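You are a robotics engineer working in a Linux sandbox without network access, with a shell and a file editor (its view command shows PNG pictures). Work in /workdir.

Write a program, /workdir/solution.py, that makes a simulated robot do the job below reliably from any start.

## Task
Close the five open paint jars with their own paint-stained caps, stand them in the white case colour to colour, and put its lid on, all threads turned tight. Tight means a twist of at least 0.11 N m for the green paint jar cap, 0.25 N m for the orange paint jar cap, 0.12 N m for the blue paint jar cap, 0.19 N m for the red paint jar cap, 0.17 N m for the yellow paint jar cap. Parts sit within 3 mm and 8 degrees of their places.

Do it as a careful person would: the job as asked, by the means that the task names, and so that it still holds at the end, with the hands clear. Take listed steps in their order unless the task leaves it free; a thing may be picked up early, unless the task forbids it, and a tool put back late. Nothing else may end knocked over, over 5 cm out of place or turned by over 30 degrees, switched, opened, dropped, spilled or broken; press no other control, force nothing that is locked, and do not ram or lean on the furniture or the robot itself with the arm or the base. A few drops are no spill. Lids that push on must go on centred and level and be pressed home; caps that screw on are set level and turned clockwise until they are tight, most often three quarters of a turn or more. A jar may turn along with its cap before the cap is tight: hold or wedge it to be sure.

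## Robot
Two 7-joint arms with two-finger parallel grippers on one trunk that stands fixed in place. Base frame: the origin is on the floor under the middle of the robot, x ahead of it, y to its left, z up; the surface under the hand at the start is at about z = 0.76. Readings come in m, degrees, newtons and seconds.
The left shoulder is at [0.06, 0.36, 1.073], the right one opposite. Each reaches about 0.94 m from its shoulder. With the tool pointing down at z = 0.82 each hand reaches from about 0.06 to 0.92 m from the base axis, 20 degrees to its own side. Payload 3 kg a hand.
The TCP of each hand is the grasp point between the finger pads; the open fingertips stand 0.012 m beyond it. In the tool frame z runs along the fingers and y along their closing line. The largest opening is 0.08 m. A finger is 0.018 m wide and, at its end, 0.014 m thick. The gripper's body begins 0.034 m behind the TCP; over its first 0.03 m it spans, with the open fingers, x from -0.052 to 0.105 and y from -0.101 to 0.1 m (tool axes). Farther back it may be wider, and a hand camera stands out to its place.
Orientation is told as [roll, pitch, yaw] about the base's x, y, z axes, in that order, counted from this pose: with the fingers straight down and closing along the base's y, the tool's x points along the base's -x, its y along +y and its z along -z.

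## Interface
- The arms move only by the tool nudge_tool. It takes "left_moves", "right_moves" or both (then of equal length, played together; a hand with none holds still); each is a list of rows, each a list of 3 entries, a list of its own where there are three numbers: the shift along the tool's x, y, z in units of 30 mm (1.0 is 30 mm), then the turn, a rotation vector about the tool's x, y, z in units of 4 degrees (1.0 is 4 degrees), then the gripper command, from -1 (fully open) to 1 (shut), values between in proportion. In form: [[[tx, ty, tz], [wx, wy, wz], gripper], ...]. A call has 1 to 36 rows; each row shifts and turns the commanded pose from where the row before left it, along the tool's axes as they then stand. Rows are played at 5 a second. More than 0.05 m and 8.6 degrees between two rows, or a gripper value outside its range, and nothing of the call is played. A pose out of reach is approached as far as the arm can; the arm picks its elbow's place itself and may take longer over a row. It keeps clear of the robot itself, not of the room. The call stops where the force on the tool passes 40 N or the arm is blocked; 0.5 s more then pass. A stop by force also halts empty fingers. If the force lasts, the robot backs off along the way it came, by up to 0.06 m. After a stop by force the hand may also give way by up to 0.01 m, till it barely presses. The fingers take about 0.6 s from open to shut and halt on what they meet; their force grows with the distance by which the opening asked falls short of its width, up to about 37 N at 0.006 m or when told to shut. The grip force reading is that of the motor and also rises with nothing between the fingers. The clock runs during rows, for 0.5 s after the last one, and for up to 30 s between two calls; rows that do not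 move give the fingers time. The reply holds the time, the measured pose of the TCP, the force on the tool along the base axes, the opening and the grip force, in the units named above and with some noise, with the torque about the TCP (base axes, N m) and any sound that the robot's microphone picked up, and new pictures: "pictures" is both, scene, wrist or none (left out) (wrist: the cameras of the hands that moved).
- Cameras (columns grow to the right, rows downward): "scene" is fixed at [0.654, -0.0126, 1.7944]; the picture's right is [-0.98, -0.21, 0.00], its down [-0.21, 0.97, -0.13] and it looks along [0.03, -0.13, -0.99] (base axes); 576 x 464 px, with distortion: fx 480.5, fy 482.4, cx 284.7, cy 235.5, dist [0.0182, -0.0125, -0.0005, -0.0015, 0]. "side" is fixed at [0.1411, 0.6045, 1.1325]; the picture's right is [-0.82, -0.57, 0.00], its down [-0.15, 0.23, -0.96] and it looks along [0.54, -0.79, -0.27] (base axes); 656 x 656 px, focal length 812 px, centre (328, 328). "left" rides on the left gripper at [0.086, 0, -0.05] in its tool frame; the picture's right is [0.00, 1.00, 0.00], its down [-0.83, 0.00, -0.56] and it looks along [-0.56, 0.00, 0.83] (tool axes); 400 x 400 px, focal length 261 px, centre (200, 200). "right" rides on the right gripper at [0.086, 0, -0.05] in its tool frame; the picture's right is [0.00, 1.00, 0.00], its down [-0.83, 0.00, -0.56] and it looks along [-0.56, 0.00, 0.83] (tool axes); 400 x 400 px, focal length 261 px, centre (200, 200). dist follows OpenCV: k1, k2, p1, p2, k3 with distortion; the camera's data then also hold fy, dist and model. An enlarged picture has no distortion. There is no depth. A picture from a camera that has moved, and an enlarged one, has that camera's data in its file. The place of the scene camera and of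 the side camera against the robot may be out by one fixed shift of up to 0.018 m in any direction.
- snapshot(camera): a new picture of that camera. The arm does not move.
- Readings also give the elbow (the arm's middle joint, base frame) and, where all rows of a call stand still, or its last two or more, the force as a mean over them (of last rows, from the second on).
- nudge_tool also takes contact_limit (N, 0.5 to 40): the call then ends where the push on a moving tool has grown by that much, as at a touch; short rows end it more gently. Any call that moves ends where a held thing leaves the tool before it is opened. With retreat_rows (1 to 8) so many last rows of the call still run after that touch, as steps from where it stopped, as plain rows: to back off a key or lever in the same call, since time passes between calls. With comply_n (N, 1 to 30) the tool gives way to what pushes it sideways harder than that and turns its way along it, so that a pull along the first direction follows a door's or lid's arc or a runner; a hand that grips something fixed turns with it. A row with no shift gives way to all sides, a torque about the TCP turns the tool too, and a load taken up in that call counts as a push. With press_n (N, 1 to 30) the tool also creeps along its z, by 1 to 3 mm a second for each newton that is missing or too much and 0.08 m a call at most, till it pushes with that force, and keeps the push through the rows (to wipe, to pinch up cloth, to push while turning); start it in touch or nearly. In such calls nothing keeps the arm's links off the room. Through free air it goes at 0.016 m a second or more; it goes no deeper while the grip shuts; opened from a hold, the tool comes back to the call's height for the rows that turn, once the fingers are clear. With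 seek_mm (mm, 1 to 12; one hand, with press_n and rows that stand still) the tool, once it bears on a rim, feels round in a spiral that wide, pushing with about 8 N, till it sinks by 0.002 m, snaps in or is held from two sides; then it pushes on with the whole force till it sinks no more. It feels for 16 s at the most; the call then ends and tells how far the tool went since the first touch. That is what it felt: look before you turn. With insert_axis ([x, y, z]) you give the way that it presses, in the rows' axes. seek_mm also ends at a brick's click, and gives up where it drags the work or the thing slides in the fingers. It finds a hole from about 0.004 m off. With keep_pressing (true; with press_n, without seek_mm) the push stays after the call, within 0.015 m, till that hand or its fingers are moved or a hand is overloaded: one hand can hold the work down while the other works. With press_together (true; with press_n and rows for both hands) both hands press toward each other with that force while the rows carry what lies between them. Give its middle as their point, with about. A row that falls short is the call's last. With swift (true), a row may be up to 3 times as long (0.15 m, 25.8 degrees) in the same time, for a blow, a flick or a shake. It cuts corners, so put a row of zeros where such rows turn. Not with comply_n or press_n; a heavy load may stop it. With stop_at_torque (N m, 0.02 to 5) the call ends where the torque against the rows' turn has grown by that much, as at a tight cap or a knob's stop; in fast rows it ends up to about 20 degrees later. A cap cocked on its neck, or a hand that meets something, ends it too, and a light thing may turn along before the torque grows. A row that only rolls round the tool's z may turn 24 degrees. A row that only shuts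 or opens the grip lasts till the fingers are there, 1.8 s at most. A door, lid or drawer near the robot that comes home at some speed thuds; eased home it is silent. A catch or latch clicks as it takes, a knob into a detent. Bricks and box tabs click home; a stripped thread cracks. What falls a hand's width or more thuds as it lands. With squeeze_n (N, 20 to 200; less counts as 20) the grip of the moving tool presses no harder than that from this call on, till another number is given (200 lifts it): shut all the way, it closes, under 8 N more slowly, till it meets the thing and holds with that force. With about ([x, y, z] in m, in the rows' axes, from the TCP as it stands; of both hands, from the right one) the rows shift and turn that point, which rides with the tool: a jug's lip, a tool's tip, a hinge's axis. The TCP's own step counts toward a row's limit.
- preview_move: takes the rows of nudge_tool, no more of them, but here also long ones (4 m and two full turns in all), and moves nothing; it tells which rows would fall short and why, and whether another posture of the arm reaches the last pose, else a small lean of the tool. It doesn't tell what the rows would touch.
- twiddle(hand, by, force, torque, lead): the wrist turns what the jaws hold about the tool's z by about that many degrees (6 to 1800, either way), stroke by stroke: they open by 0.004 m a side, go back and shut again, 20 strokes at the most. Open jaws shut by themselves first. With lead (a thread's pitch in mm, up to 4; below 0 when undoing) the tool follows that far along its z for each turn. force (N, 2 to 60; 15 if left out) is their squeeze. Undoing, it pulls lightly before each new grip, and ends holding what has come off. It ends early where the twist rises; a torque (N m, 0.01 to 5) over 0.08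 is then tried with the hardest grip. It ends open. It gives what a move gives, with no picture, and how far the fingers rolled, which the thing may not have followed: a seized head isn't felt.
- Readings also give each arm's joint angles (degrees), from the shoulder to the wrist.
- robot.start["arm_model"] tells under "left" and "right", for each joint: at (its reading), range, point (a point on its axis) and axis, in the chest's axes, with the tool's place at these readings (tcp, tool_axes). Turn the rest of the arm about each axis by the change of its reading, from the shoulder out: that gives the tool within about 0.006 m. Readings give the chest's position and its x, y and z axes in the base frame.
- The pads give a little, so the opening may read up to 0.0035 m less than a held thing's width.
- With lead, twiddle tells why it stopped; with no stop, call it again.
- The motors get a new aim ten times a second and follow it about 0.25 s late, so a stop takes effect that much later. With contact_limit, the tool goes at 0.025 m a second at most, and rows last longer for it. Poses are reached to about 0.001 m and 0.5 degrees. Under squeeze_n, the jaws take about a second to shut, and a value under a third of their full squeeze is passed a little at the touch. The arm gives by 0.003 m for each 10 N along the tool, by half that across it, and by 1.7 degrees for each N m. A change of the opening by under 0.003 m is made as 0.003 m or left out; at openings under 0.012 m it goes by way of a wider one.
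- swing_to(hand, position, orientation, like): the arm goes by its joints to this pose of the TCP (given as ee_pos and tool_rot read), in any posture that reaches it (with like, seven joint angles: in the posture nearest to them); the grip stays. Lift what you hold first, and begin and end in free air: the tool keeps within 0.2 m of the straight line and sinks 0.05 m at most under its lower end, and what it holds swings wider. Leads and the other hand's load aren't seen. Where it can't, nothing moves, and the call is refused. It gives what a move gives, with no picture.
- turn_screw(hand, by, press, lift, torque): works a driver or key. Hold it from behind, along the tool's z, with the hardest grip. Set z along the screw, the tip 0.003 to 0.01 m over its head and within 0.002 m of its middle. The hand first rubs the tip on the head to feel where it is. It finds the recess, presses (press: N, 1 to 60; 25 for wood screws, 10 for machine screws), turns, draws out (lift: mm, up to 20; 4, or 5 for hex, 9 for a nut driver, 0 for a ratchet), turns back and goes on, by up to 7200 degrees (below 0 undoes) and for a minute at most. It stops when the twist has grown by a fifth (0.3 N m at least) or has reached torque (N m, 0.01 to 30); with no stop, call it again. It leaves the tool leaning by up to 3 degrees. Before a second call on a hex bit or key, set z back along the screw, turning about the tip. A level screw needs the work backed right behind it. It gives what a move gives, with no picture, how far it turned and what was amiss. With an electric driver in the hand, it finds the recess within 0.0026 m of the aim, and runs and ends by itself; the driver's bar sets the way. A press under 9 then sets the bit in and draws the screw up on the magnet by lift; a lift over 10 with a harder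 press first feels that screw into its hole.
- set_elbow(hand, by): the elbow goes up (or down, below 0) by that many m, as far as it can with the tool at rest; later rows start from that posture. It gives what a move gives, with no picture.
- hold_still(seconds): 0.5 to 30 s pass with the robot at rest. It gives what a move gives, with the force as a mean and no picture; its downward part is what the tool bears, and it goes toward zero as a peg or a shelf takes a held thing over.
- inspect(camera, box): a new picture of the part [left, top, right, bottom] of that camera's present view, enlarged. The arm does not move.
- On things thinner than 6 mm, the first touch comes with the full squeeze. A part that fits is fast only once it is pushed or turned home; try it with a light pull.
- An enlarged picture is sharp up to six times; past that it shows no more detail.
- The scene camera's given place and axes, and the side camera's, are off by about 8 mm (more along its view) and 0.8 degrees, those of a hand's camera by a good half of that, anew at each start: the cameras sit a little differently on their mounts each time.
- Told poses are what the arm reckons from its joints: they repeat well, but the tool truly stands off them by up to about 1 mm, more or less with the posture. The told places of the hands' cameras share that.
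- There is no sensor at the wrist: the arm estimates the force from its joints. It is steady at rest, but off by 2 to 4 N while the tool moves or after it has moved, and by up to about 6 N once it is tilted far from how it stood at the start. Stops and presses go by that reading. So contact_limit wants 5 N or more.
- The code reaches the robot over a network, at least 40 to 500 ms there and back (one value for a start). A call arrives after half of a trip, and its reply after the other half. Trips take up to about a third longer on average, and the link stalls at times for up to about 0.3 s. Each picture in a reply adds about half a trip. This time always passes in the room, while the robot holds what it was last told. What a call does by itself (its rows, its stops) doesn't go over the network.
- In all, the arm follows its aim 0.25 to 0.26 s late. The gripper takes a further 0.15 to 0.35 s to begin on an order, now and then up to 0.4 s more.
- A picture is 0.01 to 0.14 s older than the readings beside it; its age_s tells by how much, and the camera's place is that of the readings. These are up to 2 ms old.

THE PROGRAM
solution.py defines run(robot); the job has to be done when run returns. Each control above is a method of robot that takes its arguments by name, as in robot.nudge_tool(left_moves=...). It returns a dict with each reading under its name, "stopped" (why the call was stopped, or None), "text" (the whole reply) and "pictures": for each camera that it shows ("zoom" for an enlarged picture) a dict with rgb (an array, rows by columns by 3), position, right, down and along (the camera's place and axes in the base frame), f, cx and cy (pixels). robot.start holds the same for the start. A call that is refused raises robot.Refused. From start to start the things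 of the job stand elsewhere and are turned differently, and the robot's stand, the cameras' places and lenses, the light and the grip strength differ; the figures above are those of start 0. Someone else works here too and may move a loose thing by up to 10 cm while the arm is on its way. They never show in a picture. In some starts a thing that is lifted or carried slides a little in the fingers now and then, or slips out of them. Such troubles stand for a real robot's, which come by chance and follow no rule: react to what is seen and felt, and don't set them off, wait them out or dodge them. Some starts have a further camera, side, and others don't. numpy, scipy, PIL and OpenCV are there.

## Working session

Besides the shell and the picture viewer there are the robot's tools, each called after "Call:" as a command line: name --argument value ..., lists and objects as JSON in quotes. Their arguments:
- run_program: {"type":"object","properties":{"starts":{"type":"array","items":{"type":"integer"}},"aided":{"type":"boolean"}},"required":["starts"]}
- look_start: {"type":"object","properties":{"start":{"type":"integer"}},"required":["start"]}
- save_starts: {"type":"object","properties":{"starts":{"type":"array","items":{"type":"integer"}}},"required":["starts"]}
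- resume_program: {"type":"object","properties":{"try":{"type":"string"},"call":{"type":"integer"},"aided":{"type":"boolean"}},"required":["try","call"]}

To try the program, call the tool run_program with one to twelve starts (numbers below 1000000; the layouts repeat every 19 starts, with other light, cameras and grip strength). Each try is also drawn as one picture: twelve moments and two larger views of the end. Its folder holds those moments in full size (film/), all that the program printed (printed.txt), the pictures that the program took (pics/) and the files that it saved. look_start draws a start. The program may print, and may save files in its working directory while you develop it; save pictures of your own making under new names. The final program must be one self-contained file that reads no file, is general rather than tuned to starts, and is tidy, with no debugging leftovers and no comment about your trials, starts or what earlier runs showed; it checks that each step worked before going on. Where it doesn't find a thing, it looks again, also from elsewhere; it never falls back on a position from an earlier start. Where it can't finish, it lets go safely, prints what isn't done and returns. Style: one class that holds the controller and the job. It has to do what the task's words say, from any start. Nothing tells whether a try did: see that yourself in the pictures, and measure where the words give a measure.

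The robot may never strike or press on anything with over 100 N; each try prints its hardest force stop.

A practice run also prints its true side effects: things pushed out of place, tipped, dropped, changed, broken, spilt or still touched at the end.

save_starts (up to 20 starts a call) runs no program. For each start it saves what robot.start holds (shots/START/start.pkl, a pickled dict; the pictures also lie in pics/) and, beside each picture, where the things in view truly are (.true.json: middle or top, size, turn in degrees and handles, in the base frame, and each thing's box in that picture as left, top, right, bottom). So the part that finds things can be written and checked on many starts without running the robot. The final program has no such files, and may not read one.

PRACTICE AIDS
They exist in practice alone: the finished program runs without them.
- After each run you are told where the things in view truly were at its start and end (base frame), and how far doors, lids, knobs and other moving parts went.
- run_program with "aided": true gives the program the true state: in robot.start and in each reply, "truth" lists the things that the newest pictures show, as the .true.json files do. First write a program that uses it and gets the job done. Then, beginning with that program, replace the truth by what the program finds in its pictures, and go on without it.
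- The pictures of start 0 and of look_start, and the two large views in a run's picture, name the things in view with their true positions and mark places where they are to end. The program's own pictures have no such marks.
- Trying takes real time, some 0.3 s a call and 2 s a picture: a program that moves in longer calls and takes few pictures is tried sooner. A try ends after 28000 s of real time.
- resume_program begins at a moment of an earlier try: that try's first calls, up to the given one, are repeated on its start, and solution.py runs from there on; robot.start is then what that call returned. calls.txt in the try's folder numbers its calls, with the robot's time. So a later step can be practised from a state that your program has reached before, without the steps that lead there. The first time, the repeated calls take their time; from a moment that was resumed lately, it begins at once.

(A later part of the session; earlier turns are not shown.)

View /workdir/dev/m_scene_0.png

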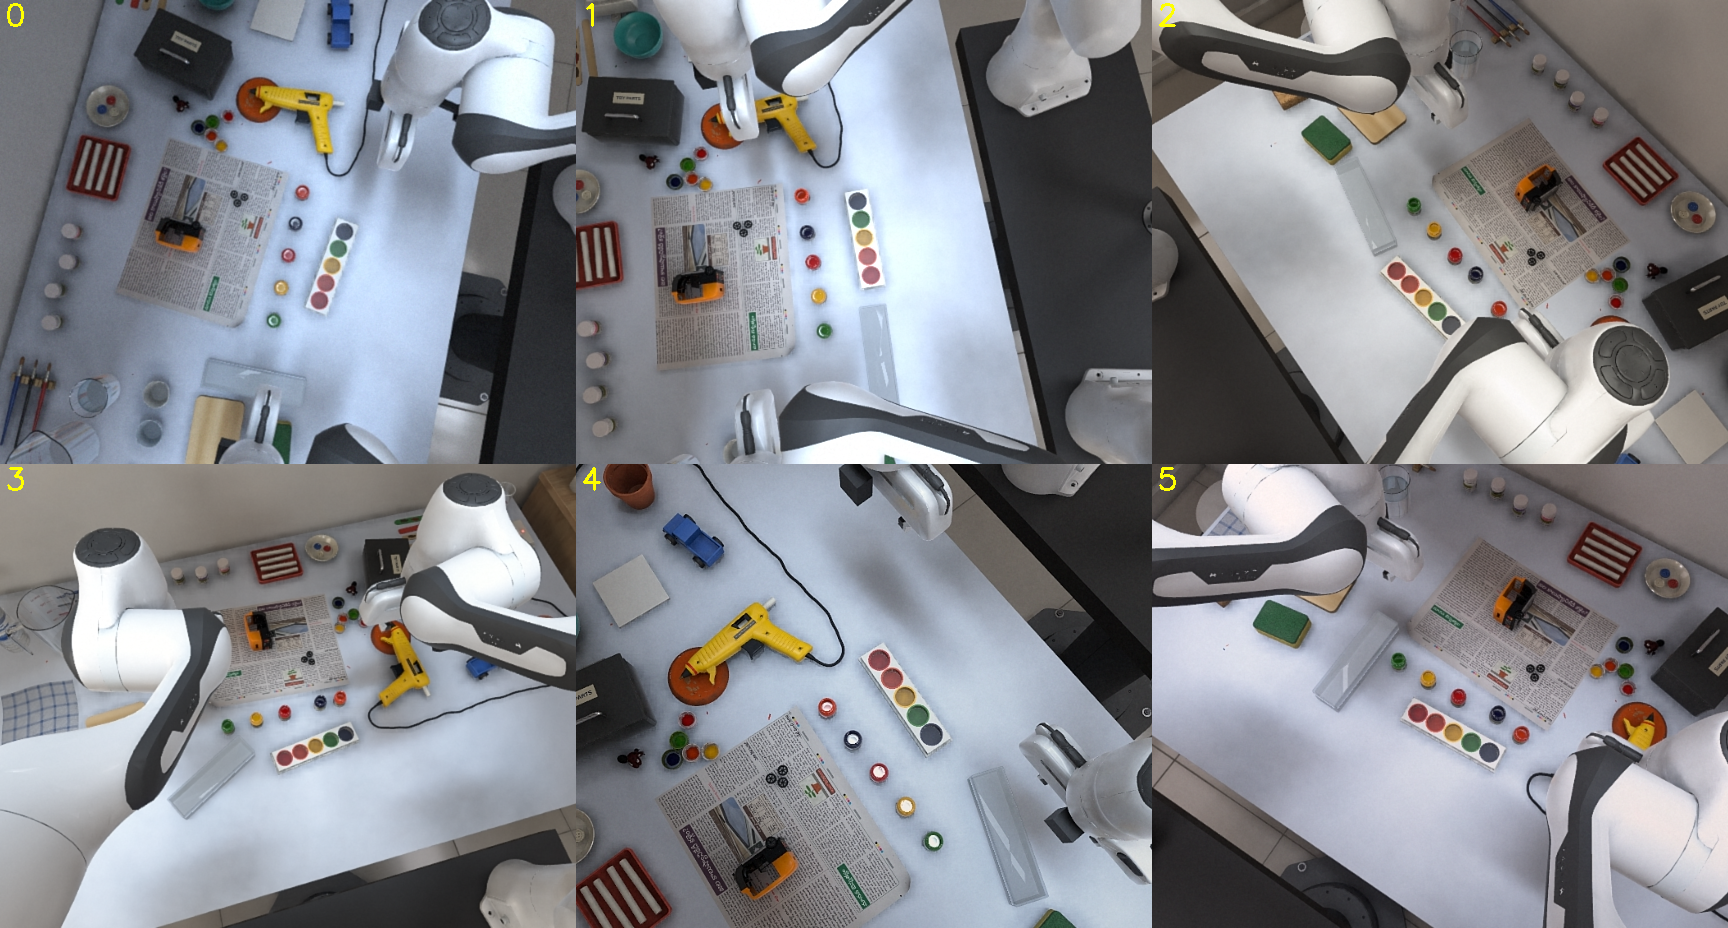

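View /workdir/dev/z1.png

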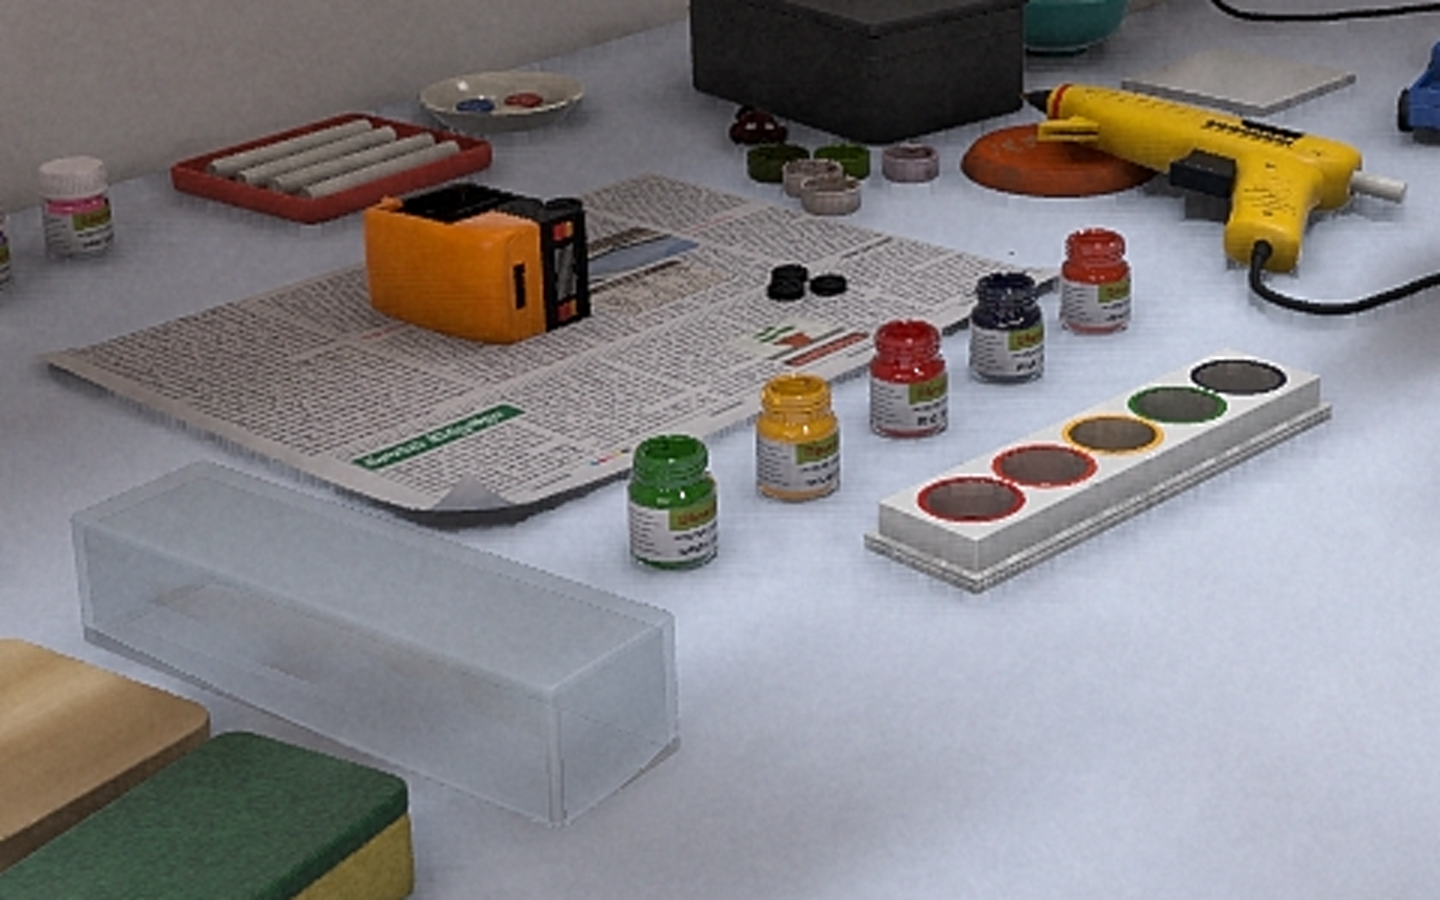

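```bash
cd /workdir; cat > dev/base.py <<'E'
import numpy as np, cv2, time, pickle
from scipy.spatial.transform import Rotation as Rot
R0=np.diag([-1.,1.,-1.])
def rpy2R(r): return Rot.from_euler('xyz',r,degrees=True).as_matrix()@R0
def R2rpy(R): return Rot.from_matrix(R@R0).as_euler('xyz',degrees=True)
def rot(axis,deg):
    a=np.asarray(axis,float); return Rot.from_rotvec(a/np.linalg.norm(a)*np.radians(deg)).as_matrix()
def Rz(d): return rot([0,0,1],d)
def Ry(d): return rot([0,1,0],d)
def Rx(d): return rot([1,0,0],d)
def frame(z,x):
    z=np.asarray(z,float); z=z/np.linalg.norm(z); x=np.asarray(x,float); x=x-z*(x@z); x/=np.linalg.norm(x)
    return np.c_[x,np.cross(z,x),z]
class Arm:
    def __init__(s,m,chest):
        s.q0=np.array(m['at']); s.rng=np.array(m['range']); s.pt=np.array(m['point'])+chest
        s.ax=np.array(m['axis']); s.ax/=np.linalg.norm(s.ax,axis=1)[:,None]
        s.p0=np.array(m['tcp'])+chest; s.R0=Rot.from_matrix(np.array(m['tool_axes']).T).as_matrix()
    def fk(s,q):
        R=np.eye(3); t=np.zeros(3); P=[];A=[]
        Rs=Rot.from_rotvec(s.ax*np.radians(np.asarray(q)-s.q0)[:,None]).as_matrix()
        for i in range(7):
            P.append(R@s.pt[i]+t);A.append(R@s.ax[i])
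            t=t+R@(s.pt[i]-Rs[i]@s.pt[i]); R=R@Rs[i]
        return R@s.p0+t,R@s.R0,np.array(P),np.array(A)
    def ik(s,p,R,q,margin=4,it=100):
        q=np.array(q,float)
        for k in range(it):
            p1,R1,P,A=s.fk(q)
            e=np.r_[p-p1,0.3*Rot.from_matrix(R@R1.T).as_rotvec()]
            if np.linalg.norm(e)<1e-4: return q,True
            J=np.r_[np.cross(A,p1-P).T,0.3*A.T]
            dq=np.degrees(J.T@np.linalg.solve(J@J.T+1e-4*np.eye(6),e))
            dq*=min(1,15/np.abs(dq).max())
            q=np.clip(q+dq,s.rng[:,0]+margin,s.rng[:,1]-margin)
        return q,False
class Base:
    def __init__(s,robot):
        s.r=robot; s.last=robot.start; s.g={'left':-1.,'right':-1.}; s.truth={}
        s.note(robot.start)
    def note(s,o):
        s.last=o
        if o.get('truth'):
            t=o['truth']
            if isinstance(t,dict): t=t.get('things',t)
            try:
                for x in t: s.truth[x['name']]=x
            except Exception as e: print('truth?',t)
        return o
    def pose(s,h): return np.array(s.last[h+'_ee_pos']),rpy2R(s.last[h+'_tool_rot'])
    def rows(s,h,p,R,step=0.03,turn=7.,n=None,g=None):
        p0,Ra=s.pose(h)
        if p is None: p=p0
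        if R is None: R=Ra
        w=Rot.from_matrix(Ra.T@R).as_rotvec()
        n=n or max(1,int(np.ceil(max(np.linalg.norm(p-p0)/step,np.degrees(np.linalg.norm(w))/turn))))
        out=[]
        for i in range(n):
            Ri=Ra@Rot.from_rotvec(w*i/n).as_matrix()
            out.append([list(map(float,Ri.T@(p-p0)/n/0.03)),list(map(float,np.degrees(w)/n/4)),s.g[h]])
        return out
    def move(s,h,p=None,R=None,step=0.03,turn=7.,still=0,**kw):
        rows=s.rows(h,None if p is None else np.asarray(p,float),R,step,turn)+[[[0,0,0],[0,0,0],s.g[h]]]*still
        for i in range(0,len(rows),36):
            o=s.note(s.r.nudge_tool(**{h+'_moves':rows[i:i+36]},**kw))
            if o['stopped']: print('  STOP',h,o['stopped']); break
        return o
    def grip(s,h,w,n=1,**kw):
        s.g[h]=float(np.clip(1-w/0.04,-1,1))
        return s.note(s.r.nudge_tool(**{h+'_moves':[[[0,0,0],[0,0,0],s.g[h]]]*n},**kw))
    def swing(s,h,p,R,like=None):
        kw={} if like is None else {'like':[float(x) for x in like]}
        return s.note(s.r.swing_to(hand=h,position=[float(x) for x in p],orientation=[float(x) for x in R2rpy(R)],**kw))
    def show(s,h,tag=''):
        o=s.last
        print(tag,'t',o['time'],h,o[h+'_ee_pos'],o[h+'_tool_rot'],'F',o[h+'_wrist_force'],'T',o[h+'_wrist_torque'],'w',o[h+'_gripper_width'],o[h+'_grip_force'],'q',[round(x) for x in o[h+'_joint angles']])
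    def snap(s,c): return s.note(s.r.snapshot(camera=c))['pictures'][c]
    def zoom(s,c,box): return s.note(s.r.inspect(camera=c,box=[float(b) for b in box]))['pictures']['zoom']
def project(cam,P):
    d=np.asarray(P,float)-cam['position']
    z=d@cam['along']
    return np.stack([cam['cx']+cam['f']*(d@cam['right'])/z,cam['cy']+cam.get('fy',cam['f'])*(d@cam['down'])/z],-1)
E
cat > dev/e1.py <<'E'
def run(robot):
    b=Base(robot); T=b.truth
    print(type(robot.start['truth']), list(T))
    def zoom_at(c,P,half):
        cam=b.snap(c) if c not in cams else cams[c]
        cams[c]=cam
        u=project(cam,P); z=b.zoom(c,[u[0]-half,u[1]-half,u[0]+half,u[1]+half])
        print({k:(v if k!='rgb' else v.shape) for k,v in z.items()})
    cams={'side':robot.start['pictures']['side']}
    zoom_at('side',T['yellow paint jar']['centre'],55)
    zoom_at('side',T['orange paint jar cap']['centre'],55)
    zoom_at('side',T['paint case']['centre'],90)
    c=np.array(T['orange paint jar cap']['centre'])
    o=b.move('right',[0.80,-0.32,0.87],R0); b.show('right'); print(o['text'])
    b.snap('right')
    zoom_at('right',c,70)
    c=np.array(T['blue paint jar']['centre'])
    b.move('right',[0.80,-0.32,0.90],R0)
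    o=b.move('right',c+[0,0,0.07],R0); b.show('right')
    cams.pop('right'); zoom_at('right',c,50)
    c=np.array(T['paint case']['centre'])
    o=b.move('right',c+[0,0,0.10],R0); b.show('right')
    cams.pop('right'); zoom_at('right',c,80)
    b.zoom('side',[250,150,600,500])
    c=np.array(T['paint case lid']['centre'])
    o=b.move('left',c+[0,0,0.10],Rz(60)@R0); b.show('left')
    b.snap('left'); b.snap('side')
E
cat dev/base.py dev/e1.py > solution.py
```

```text
(no output)
```

Call:
run_program --starts '[0]' --aided true

```text
start 0: the program crashed; ended at 1 s after 3 calls; force stops 0; side effects: none; picture: runs/002_start0/film.png
truly, at the start (base frame, m): paint case middle [0.572, -0.085, 0.769], turned -98.0 degrees; red paint jar middle [0.665, -0.086, 0.779], turned -90.0 degrees; orange paint jar middle [0.665, -0.222, 0.779], turned -90.0 degrees; yellow paint jar middle [0.665, -0.018, 0.779], turned -90.0 degrees; green paint jar middle [0.665, 0.05, 0.779], turned -90.0 degrees; blue paint jar middle [0.665, -0.154, 0.779], turned -90.0 degrees; paint case lid middle [0.676, 0.177, 0.782], turned -179.0 degrees; red paint jar cap middle [0.858, -0.352, 0.766], turned -90.0 degrees; orange paint jar cap middle [0.884, -0.302, 0.766], turned -90.0 degrees; yellow paint jar cap middle [0.858, -0.285, 0.766], turned -90.0 degrees; green paint jar cap middle [0.888, -0.333, 0.766], turned -90.0 degrees; blue paint jar cap middle [0.915, -0.314, 0.766], turned -90.0 degrees; sponge middle [0.61, 0.29, 0.776]; wooden plaque middle [0.73, 0.295, 0.766], turned -86.0 degrees; glue gun trigger middle [0.701, -0.382, 0.78], slid to -0.0 (shut 0.0, open 0.014); glue gun middle [0.717, -0.366, 0.782], turned 7.0 degrees
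truly, at the end (base frame, m): paint case middle [0.572, -0.085, 0.769], turned -98.0 degrees; red paint jar middle [0.665, -0.086, 0.779], turned -90.0 degrees; orange paint jar middle [0.665, -0.222, 0.779], turned -90.0 degrees; yellow paint jar middle [0.665, -0.018, 0.779], turned -90.0 degrees; green paint jar middle [0.665, 0.05, 0.779], turned -90.0 degrees; blue paint jar middle [0.665, -0.154, 0.779], turned -90.0 degrees; paint case lid middle [0.676, 0.177, 0.782], turned -179.0 degrees; red paint jar cap middle [0.858, -0.352, 0.766], turned -90.0 degrees; orange paint jar cap middle [0.884, -0.302, 0.766], turned -90.0 degrees; yellow paint jar cap middle [0.858, -0.285, 0.766], turned -90.0 degrees; green paint jar cap middle [0.888, -0.333, 0.766], turned -90.0 degrees; blue paint jar cap middle [0.915, -0.314, 0.766], turned -90.0 degrees; sponge middle [0.61, 0.29, 0.776]; wooden plaque middle [0.73, 0.295, 0.766], turned -86.0 degrees; glue gun trigger middle [0.701, -0.382, 0.78], slid to -0.0 (shut 0.0, open 0.014); glue gun middle [0.717, -0.366, 0.782], turned 7.0 degrees
truly, parts that move: glue gun trigger slides from 0 (shut) to 14 (open) mm: -0 at the start, -0 to -0 on the way, -0 at the end
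<class 'list'> ['paint case', 'red paint jar', 'orange paint jar', 'yellow paint jar', 'green paint jar', 'blue paint jar', 'paint case lid', 'red paint jar cap', 'orange paint jar cap', 'yellow paint jar cap', 'green paint jar cap', 'blue paint jar cap', 'sponge', 'wooden plaque', 'glue gun trigger', 'glue gun']
{'position': array([0.1411, 0.6045, 1.1325]), 'right': array([-0.8246, -0.5657,  0.    ]), 'down': array([-0.1547,  0.2255, -0.9619]), 'along': array([ 0.5441, -0.7932, -0.2734]), 'f': 4843.5, 'cx': 769.9, 'cy': -328.0, 'age_s': 0.082, 'rgb': (656, 656, 3)}
{'position': array([0.1411, 0.6045, 1.1325]), 'right': array([-0.8246, -0.5657,  0.    ]), 'down': array([-0.1547,  0.2255, -0.9619]), 'along': array([ 0.5441, -0.7932, -0.2734]), 'f': 4843.5, 'cx': 722.8, 'cy': 196.8, 'age_s': 0.087, 'rgb': (656, 656, 3)}
{'position': array([0.1411, 0.6045, 1.1325]), 'right': array([-0.8246, -0.5657,  0.    ]), 'down': array([-0.1547,  0.2255, -0.9619]), 'along': array([ 0.5441, -0.7932, -0.2734]), 'f': 2959.9, 'cx': 211.4, 'cy': -100.6, 'age_s': 0.092, 'rgb': (656, 656, 3)}
Traceback (most recent call last):
  File "solution.py", line 96, in run
    o=b.move('right',[0.80,-0.32,0.87],R0); b.show('right'); print(o['text'])
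  File "solution.py", line 63, in move
    rows=s.rows(h,None if p is None else np.asarray(p,float),R,step,turn)+[[[0,0,0],[0,0,0],s.g[h]]]*still
         ~~~~~~^^^^^^^^^^^^^^^^^^^^^^^^^^^^^^^^^^^^^^^^^^^^^^^^^^^^^^^^^^
  File "solution.py", line 52, in rows
    p0,Ra=s.pose(h)
          ~~~~~~^^^
  File "solution.py", line 50, in pose
    def pose(s,h): return np.array(s.last[h+'_ee_pos']),rpy2R(s.last[h+'_tool_rot'])
                                   ~~~~~~^^^^^^^^^^^^^
KeyError: 'right_ee_pos'
```

```bash
cd /workdir; sed -i "s/        s.last=o$/        if 'left_ee_pos' in o: s.last=o/" dev/base.py; cat dev/base.py dev/e1.py > solution.py; ls runs/002_start0 runs/002_start0/*
```

```text
runs/002_start0/calls.txt
runs/002_start0/film.png
runs/002_start0/printed.txt
runs/002_start0/solution.py

runs/002_start0:
calls.txt
film
film.png
pics
printed.txt
solution.py

runs/002_start0/film:
00_0s.png
01_0s.png
02_0s.png
03_0s.png
04_0s.png
05_0s.png
06_1s.png
07_1s.png
08_1s.png
09_1s.png
10_1s.png
11_1s.png

runs/002_start0/pics:
000_left.json
000_left.png
000_right.json
000_right.png
000_scene.json
000_scene.png
000_side.json
000_side.png
001_zoom.json
001_zoom.png
002_zoom.json
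002_zoom.png
003_zoom.json
003_zoom.png
```

Call:
run_program --starts '[0]' --aided true

```text
start 0: the program ran to its end; ended at 16 s after 18 calls; force stops 0; side effects: none; picture: runs/003_start0/film.png
truly, at the start (base frame, m): paint case middle [0.572, -0.085, 0.769], turned -98.0 degrees; red paint jar middle [0.665, -0.086, 0.779], turned -90.0 degrees; orange paint jar middle [0.665, -0.222, 0.779], turned -90.0 degrees; yellow paint jar middle [0.665, -0.018, 0.779], turned -90.0 degrees; green paint jar middle [0.665, 0.05, 0.779], turned -90.0 degrees; blue paint jar middle [0.665, -0.154, 0.779], turned -90.0 degrees; paint case lid middle [0.676, 0.177, 0.782], turned -179.0 degrees; red paint jar cap middle [0.858, -0.352, 0.766], turned -90.0 degrees; orange paint jar cap middle [0.884, -0.302, 0.766], turned -90.0 degrees; yellow paint jar cap middle [0.858, -0.285, 0.766], turned -90.0 degrees; green paint jar cap middle [0.888, -0.333, 0.766], turned -90.0 degrees; blue paint jar cap middle [0.915, -0.314, 0.766], turned -90.0 degrees; sponge middle [0.61, 0.29, 0.776]; wooden plaque middle [0.73, 0.295, 0.766], turned -86.0 degrees; glue gun trigger middle [0.701, -0.382, 0.78], slid to -0.0 (shut 0.0, open 0.014); glue gun middle [0.717, -0.366, 0.782], turned 7.0 degrees
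truly, at the end (base frame, m): paint case middle [0.572, -0.085, 0.769], turned -98.0 degrees; red paint jar middle [0.665, -0.086, 0.779], turned -90.0 degrees; orange paint jar middle [0.665, -0.222, 0.779], turned -90.0 degrees; yellow paint jar middle [0.665, -0.018, 0.779], turned -90.0 degrees; green paint jar middle [0.665, 0.05, 0.779], turned -90.0 degrees; blue paint jar middle [0.665, -0.154, 0.779], turned -90.0 degrees; paint case lid middle [0.676, 0.177, 0.782], turned -179.0 degrees; red paint jar cap middle [0.858, -0.352, 0.766], turned -90.0 degrees; orange paint jar cap middle [0.884, -0.302, 0.766], turned -90.0 degrees; yellow paint jar cap middle [0.858, -0.285, 0.766], turned -90.0 degrees; green paint jar cap middle [0.888, -0.333, 0.766], turned -90.0 degrees; blue paint jar cap middle [0.915, -0.314, 0.766], turned -90.0 degrees; sponge middle [0.61, 0.29, 0.776]; wooden plaque middle [0.73, 0.295, 0.766], turned -86.0 degrees; mixing cup middle [0.86, 0.24, 0.776], turned -90.0 degrees; mixing cup middle [0.855, 0.315, 0.776], turned -90.0 degrees
truly, parts that move: glue gun trigger slides from 0 (shut) to 14 (open) mm: -0 at the start, -0 to -0 on the way, -0 at the end; glue gun stand turns from 0 (shut) to 80 (open) degrees: 0 at the start, 0 to 0 on the way, 0 at the end
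'along': array([ 0.5441, -0.7932, -0.2734]), 'f': 4843.5, 'cx': 722.8, 'cy': 196.8, 'age_s': 0.097, 'rgb': (656, 656, 3)}
{'position': array([0.1411, 0.6045, 1.1325]), 'right': array([-0.8246, -0.5657,  0.    ]), 'down': array([-0.1547,  0.2255, -0.9619]), 'along': array([ 0.5441, -0.7932, -0.2734]), 'f': 2959.9, 'cx': 211.4, 'cy': -100.6, 'age_s': 0.069, 'rgb': (656, 656, 3)}
 t 4.1 right [0.7998, -0.3194, 0.8706] [0.0, 0.1, 0.0] F [1.4, 0.7, -0.1] T [-0.28, 0.12, -0.13] w 0.08 0.1 q [2, 48, 2, 76, -2, 56, 4]
time: 4.1
left_ee_pos: [0.6475, 0.2242, 1.0128]
left_tool_rot: [0.0, 0.0, -0.1]
left_wrist_force: [0.0, 0.1, 0.3]
left_wrist_torque: [-0.15, 0.05, 0.21]
left_gripper_width: 0.08
left_grip_force: 0.1
left_joint angles: [8.4, 12.7, 4.9, 110.9, -1.3, 56.5, 13.8]
left_elbow: [0.2069, 0.3311, 1.3629]
right_ee_pos: [0.7998, -0.3194, 0.8706]
right_tool_rot: [0.0, 0.1, 0.0]
right_wrist_force: [1.4, 0.7, -0.1]
right_wrist_torque: [-0.28, 0.12, -0.13]
right_gripper_width: 0.08
right_grip_force: 0.1
right_joint angles: [1.6, 47.7, 2.2, 76.4, -1.9, 56.0, 4.1]
right_elbow: [0.3491, -0.349, 1.2239]
right joints allow a turn about the tool's z of: [130.0, -230.0]
chest position: [-0.0003, 0.0, 1.0729]
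chest axes: [[1.0, 0.0, 0.0003], [0.0, 1.0, -0.0001], [-0.0003, 0.0001, 1.0]]
{'position': array([ 0.714 , -0.3199,  0.9194]), 'right': array([-9.e-04,  1.e+00,  5.e-04]), 'down': array([8.270e-01, 4.000e-04, 5.622e-01]), 'along': array([ 0.5622,  0.0009, -0.827 ]), 'f': 745.4, 'cx': 140.6, 'cy': 18.0, 'age_s': 0.092, 'rgb': (400, 400, 3)}
 t 8.9 right [0.6649, -0.1544, 0.8492] [-0.1, -0.1, 0.0] F [1.3, -0.1, 1.0] T [-0.05, -0.06, 0.05] w 0.08 0.0 q [15, 33, 4, 107, -4, 40, 21]
{'position': array([ 0.5794, -0.1538,  0.8991]), 'right': array([-1.2e-03,  1.0e+00,  5.0e-04]), 'down': array([8.271e-01, 6.000e-04, 5.620e-01]), 'along': array([ 0.562 ,  0.0011, -0.8271]), 'f': 1043.6, 'cx': 202.0, 'cy': 176.8, 'age_s': 0.094, 'rgb': (400, 400, 3)}
 t 11.4 right [0.5722, -0.0844, 0.8696] [-0.1, -0.1, 0.0] F [1.7, -0.6, 0.0] T [0.09, 0.13, 0.12] w 0.08 0.0 q [22, 22, 6, 121, -4, 37, 31]
{'position': array([ 0.4867, -0.0857,  0.9191]), 'right': array([-7.e-04,  1.e+00,  1.e-03]), 'down': array([0.8272, 0.    , 0.5619]), 'along': array([ 0.5619,  0.0013, -0.8272]), 'f': 652.3, 'cx': 198.5, 'cy': 251.7, 'age_s': 0.077, 'rgb': (400, 400, 3)}
 t 15.4 left [0.6753, 0.1772, 0.8822] [0.3, -0.1, 60.0] F [-1.3, 1.2, 0.9] T [-0.22, -0.05, 0.09] w 0.08 0.0 q [19, 30, -2, 106, 2, 45, 76]
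```

```bash
cd /workdir; ls runs/003_start0/pics/*.png; cat > dev/mt.py <<'E'
import sys,cv2,numpy as np,glob,os
# usage: mt.py out cols size files...
out,cols,size=sys.argv[1],int(sys.argv[2]),int(sys.argv[3])
ims=[]
for f in sys.argv[4:]:
    im=cv2.imread(f); k=size/max(im.shape[:2]); im=cv2.resize(im,None,fx=k,fy=k,interpolation=cv2.INTER_AREA if k<1 else cv2.INTER_CUBIC)
    c=np.zeros((size,size,3),np.uint8); c[:im.shape[0],:im.shape[1]]=im[:size,:size]
    cv2.putText(c,os.path.basename(f)[:-4],(3,14),0,0.5,(0,255,255),1); ims.append(c)
while len(ims)%cols: ims.append(np.zeros_like(ims[0]))
cv2.imwrite(out,np.vstack([np.hstack(ims[i:i+cols]) for i in range(0,len(ims),cols)]))
E
python3 dev/mt.py dev/v.png 3 600 $(ls runs/003_start0/pics/*zoom.png | head -6)
```

```text
runs/003_start0/pics/000_left.png
runs/003_start0/pics/000_right.png
runs/003_start0/pics/000_scene.png
runs/003_start0/pics/000_side.png
runs/003_start0/pics/001_zoom.png
runs/003_start0/pics/002_zoom.png
runs/003_start0/pics/003_zoom.png
runs/003_start0/pics/005_right.png
runs/003_start0/pics/006_right.png
runs/003_start0/pics/007_zoom.png
runs/003_start0/pics/011_right.png
runs/003_start0/pics/012_zoom.png
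runs/003_start0/pics/015_right.png
runs/003_start0/pics/016_zoom.png
runs/003_start0/pics/017_zoom.png
runs/003_start0/pics/019_left.png
runs/003_start0/pics/020_side.png
```

View /workdir/dev/v.png

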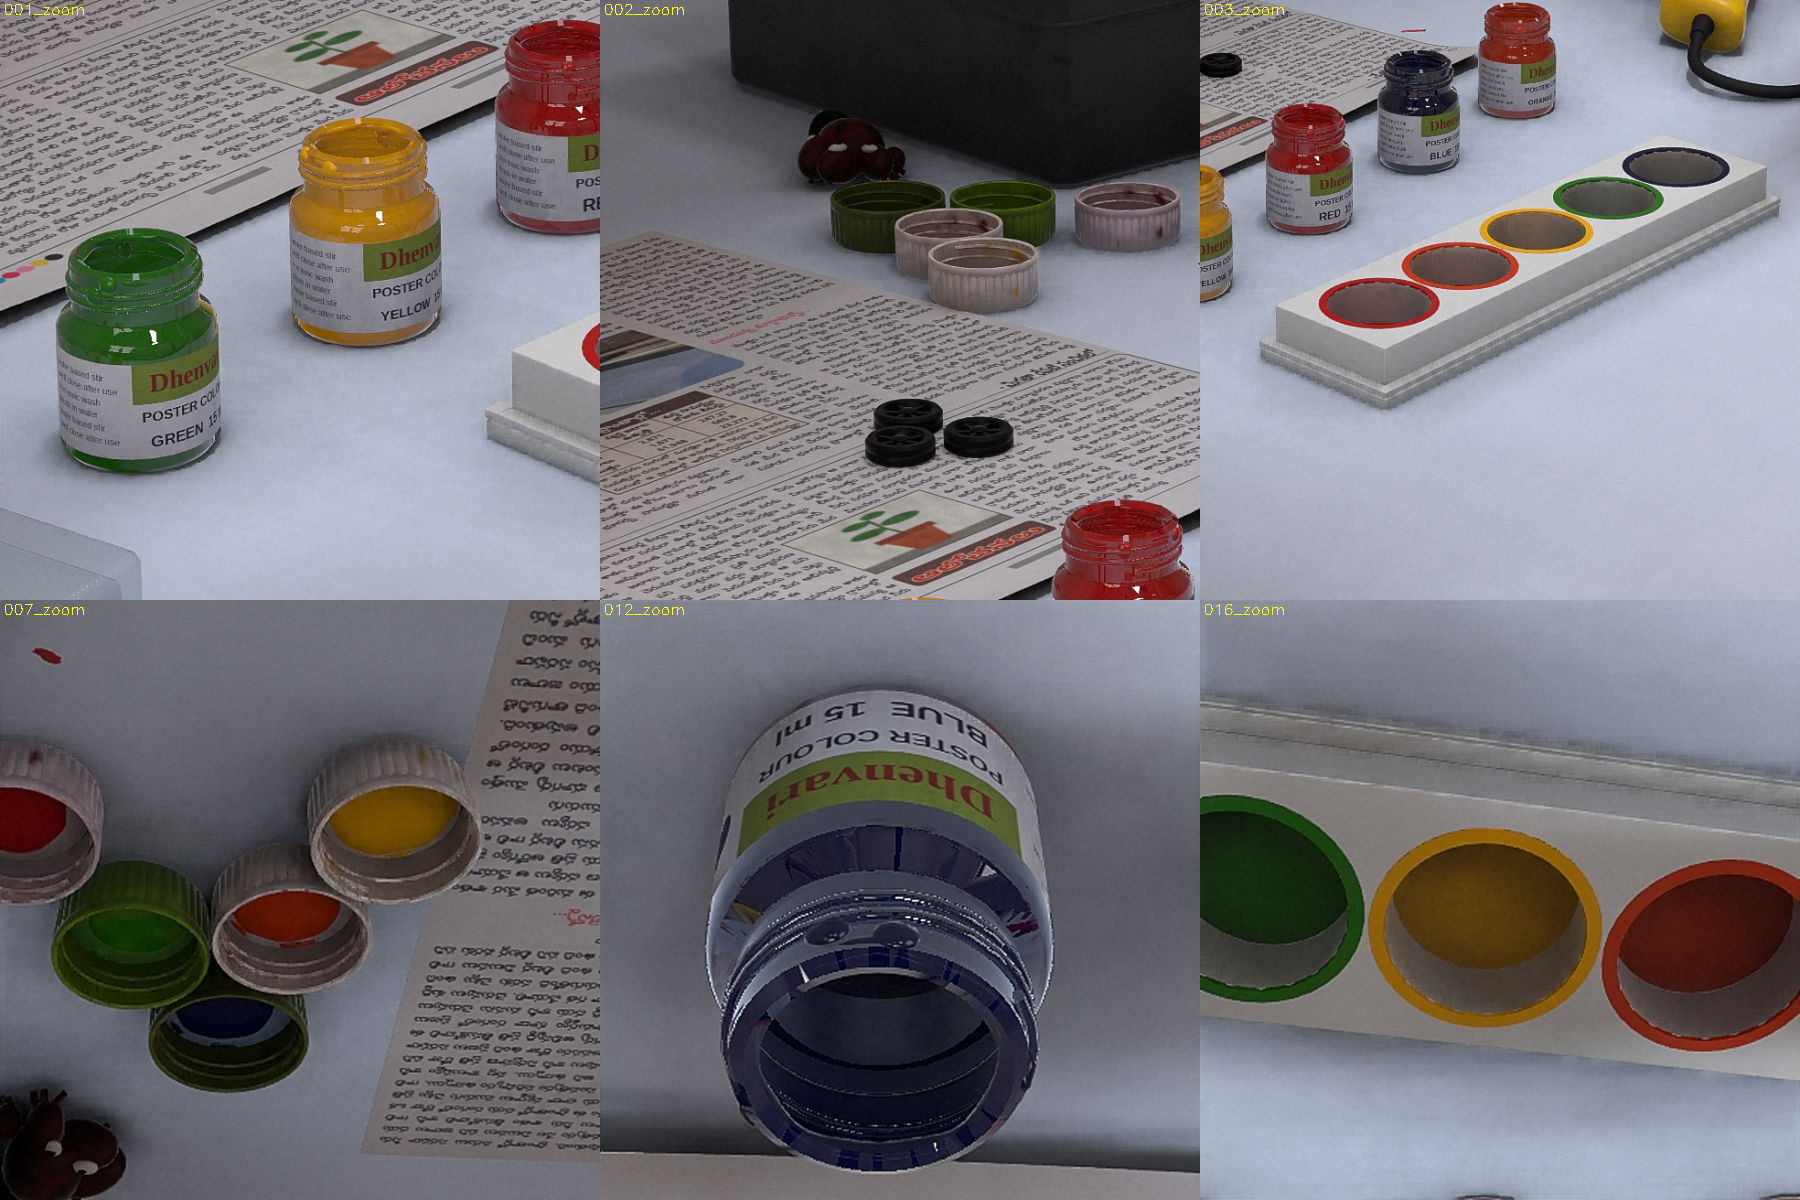

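```bash
cd /workdir; P=runs/003_start0/pics; python3 dev/mt.py dev/v.png 3 600 $P/017_zoom.png $P/019_left.png $P/020_side.png $P/005_right.png $P/011_right.png $P/015_right.png; cat runs/003_start0/calls.txt | cut -c1-150
```

```text
1 0.2 s inspect
2 0.7 s inspect
3 1.1 s inspect
4 4.1 s nudge_tool
5 4.4 s snapshot
6 4.9 s snapshot
7 5.3 s inspect
8 6.5 s nudge_tool
9 8.9 s nudge_tool
10 9.2 s snapshot
11 9.6 s inspect
12 11.4 s nudge_tool
13 11.7 s snapshot
14 12.2 s inspect
15 12.6 s inspect
16 15.4 s nudge_tool
17 15.7 s snapshot
18 16.2 s snapshot
```

View /workdir/dev/v.png

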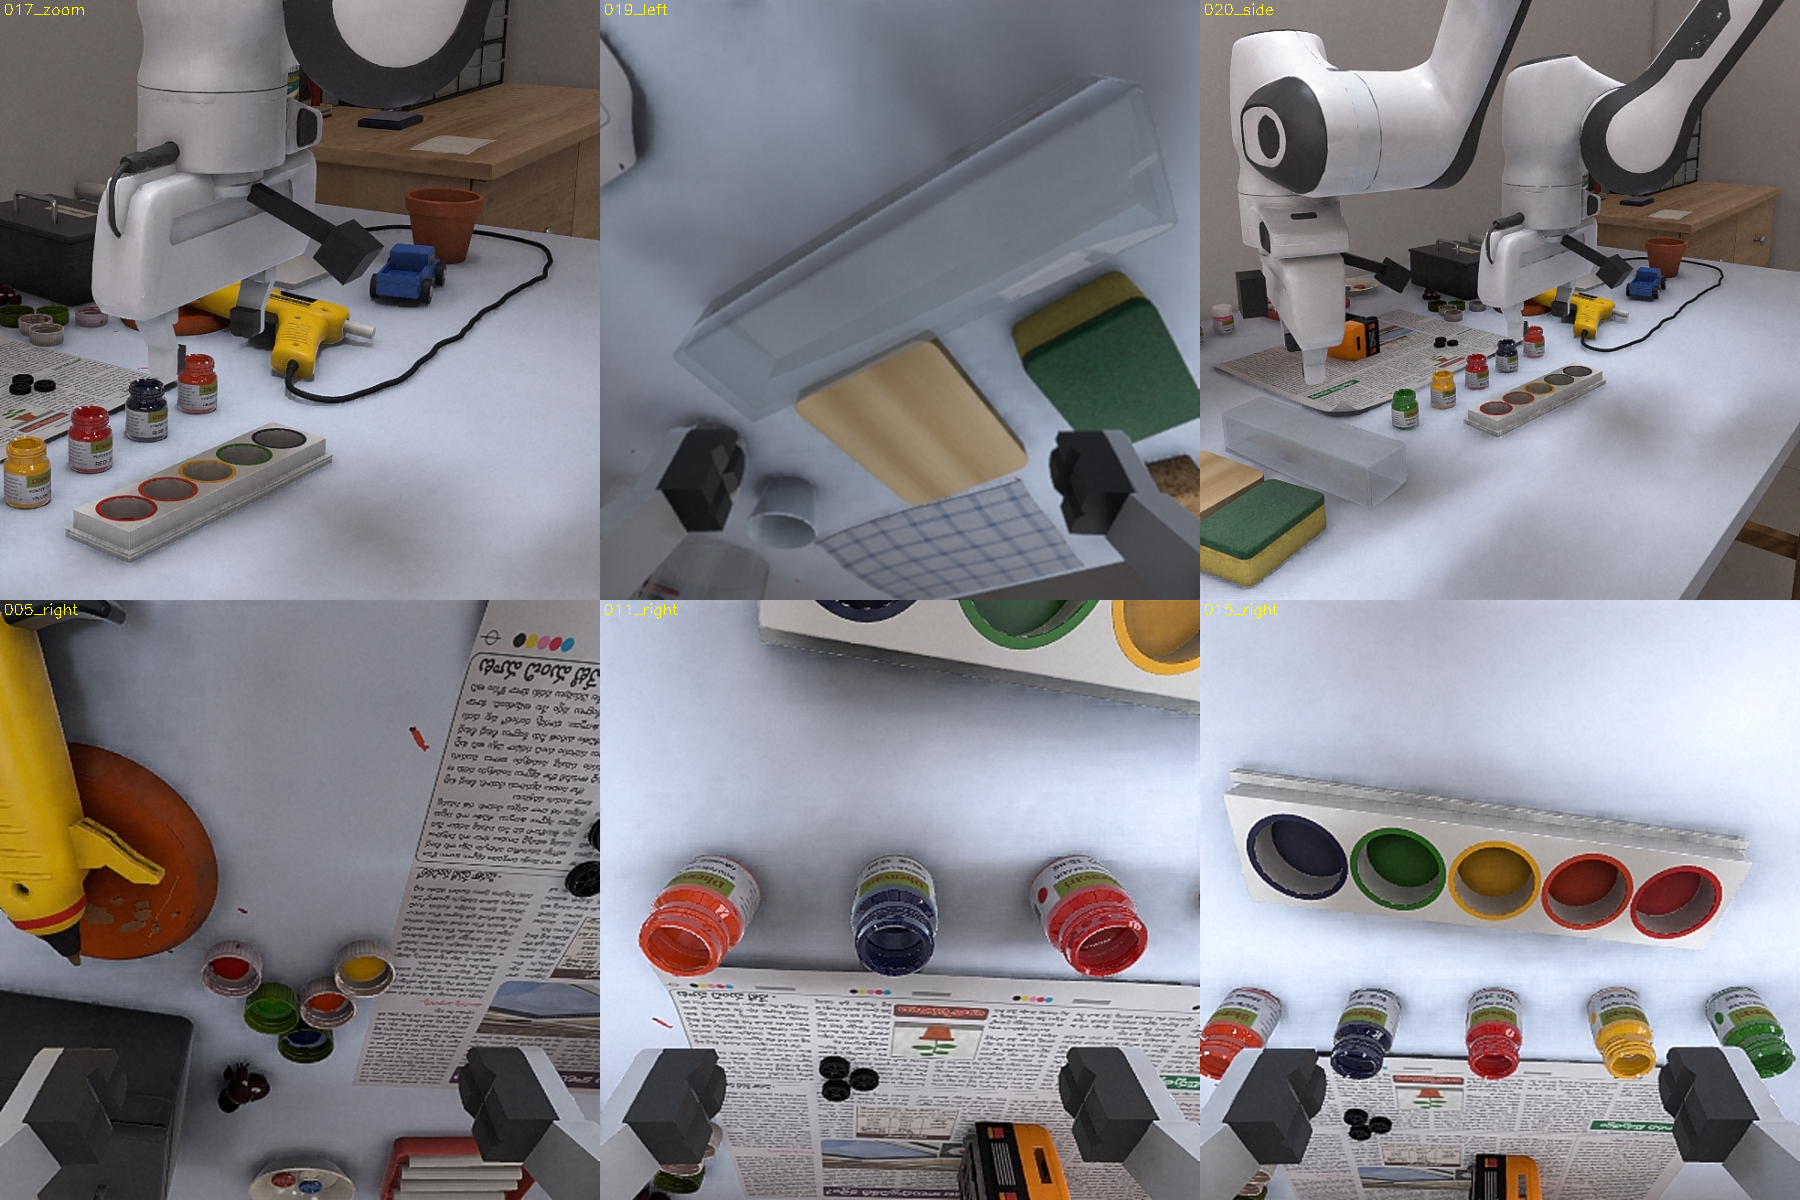

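```bash
cd /workdir; cat > dev/ortho.py <<'E'
import pickle,json,glob,numpy as np,cv2
def proj(cam,P):
    d=P-cam['position']; z=d@cam['along']; x=d@cam['right']/z; y=d@cam['down']/z
    if 'dist' in cam:
        k1,k2,p1,p2,k3=cam['dist']; r=x*x+y*y; g=1+k1*r+k2*r*r+k3*r**3
        x,y=x*g+2*p1*x*y+p2*(r+2*x*x), y*g+p1*(r+2*y*y)+2*p2*x*y
    return cam['cx']+cam['f']*x,cam['cy']+cam.get('fy',cam['f'])*y
def ortho(cam,x0,x1,y0,y1,res,z):
    X,Y=np.meshgrid(np.arange(x1,x0,-res),np.arange(y1,y0,-res),indexing='ij')
    u,v=proj(cam,np.stack([X,Y,np.full_like(X,z)],-1))
    return cv2.remap(cam['rgb'],u.astype('f4'),v.astype('f4'),cv2.INTER_CUBIC)
if __name__=='__main__':
    ims=[]
    for s in range(19):
        d=pickle.load(open(f'shots/{s}/start.pkl','rb'))
        im=ortho(d['pictures']['scene'],0.2,1.1,-0.6,0.45,0.003,0.77)[:,:,::-1].copy()
        cv2.putText(im,str(s),(5,20),0,0.7,(0,255,255),2); ims.append(im)
    ims.append(ims[0]*0)
    cv2.imwrite('dev/v.png',np.vstack([np.hstack(ims[i:i+5]) for i in range(0,20,5)]))
E
python3 dev/ortho.py
```

```text
(no output)
```

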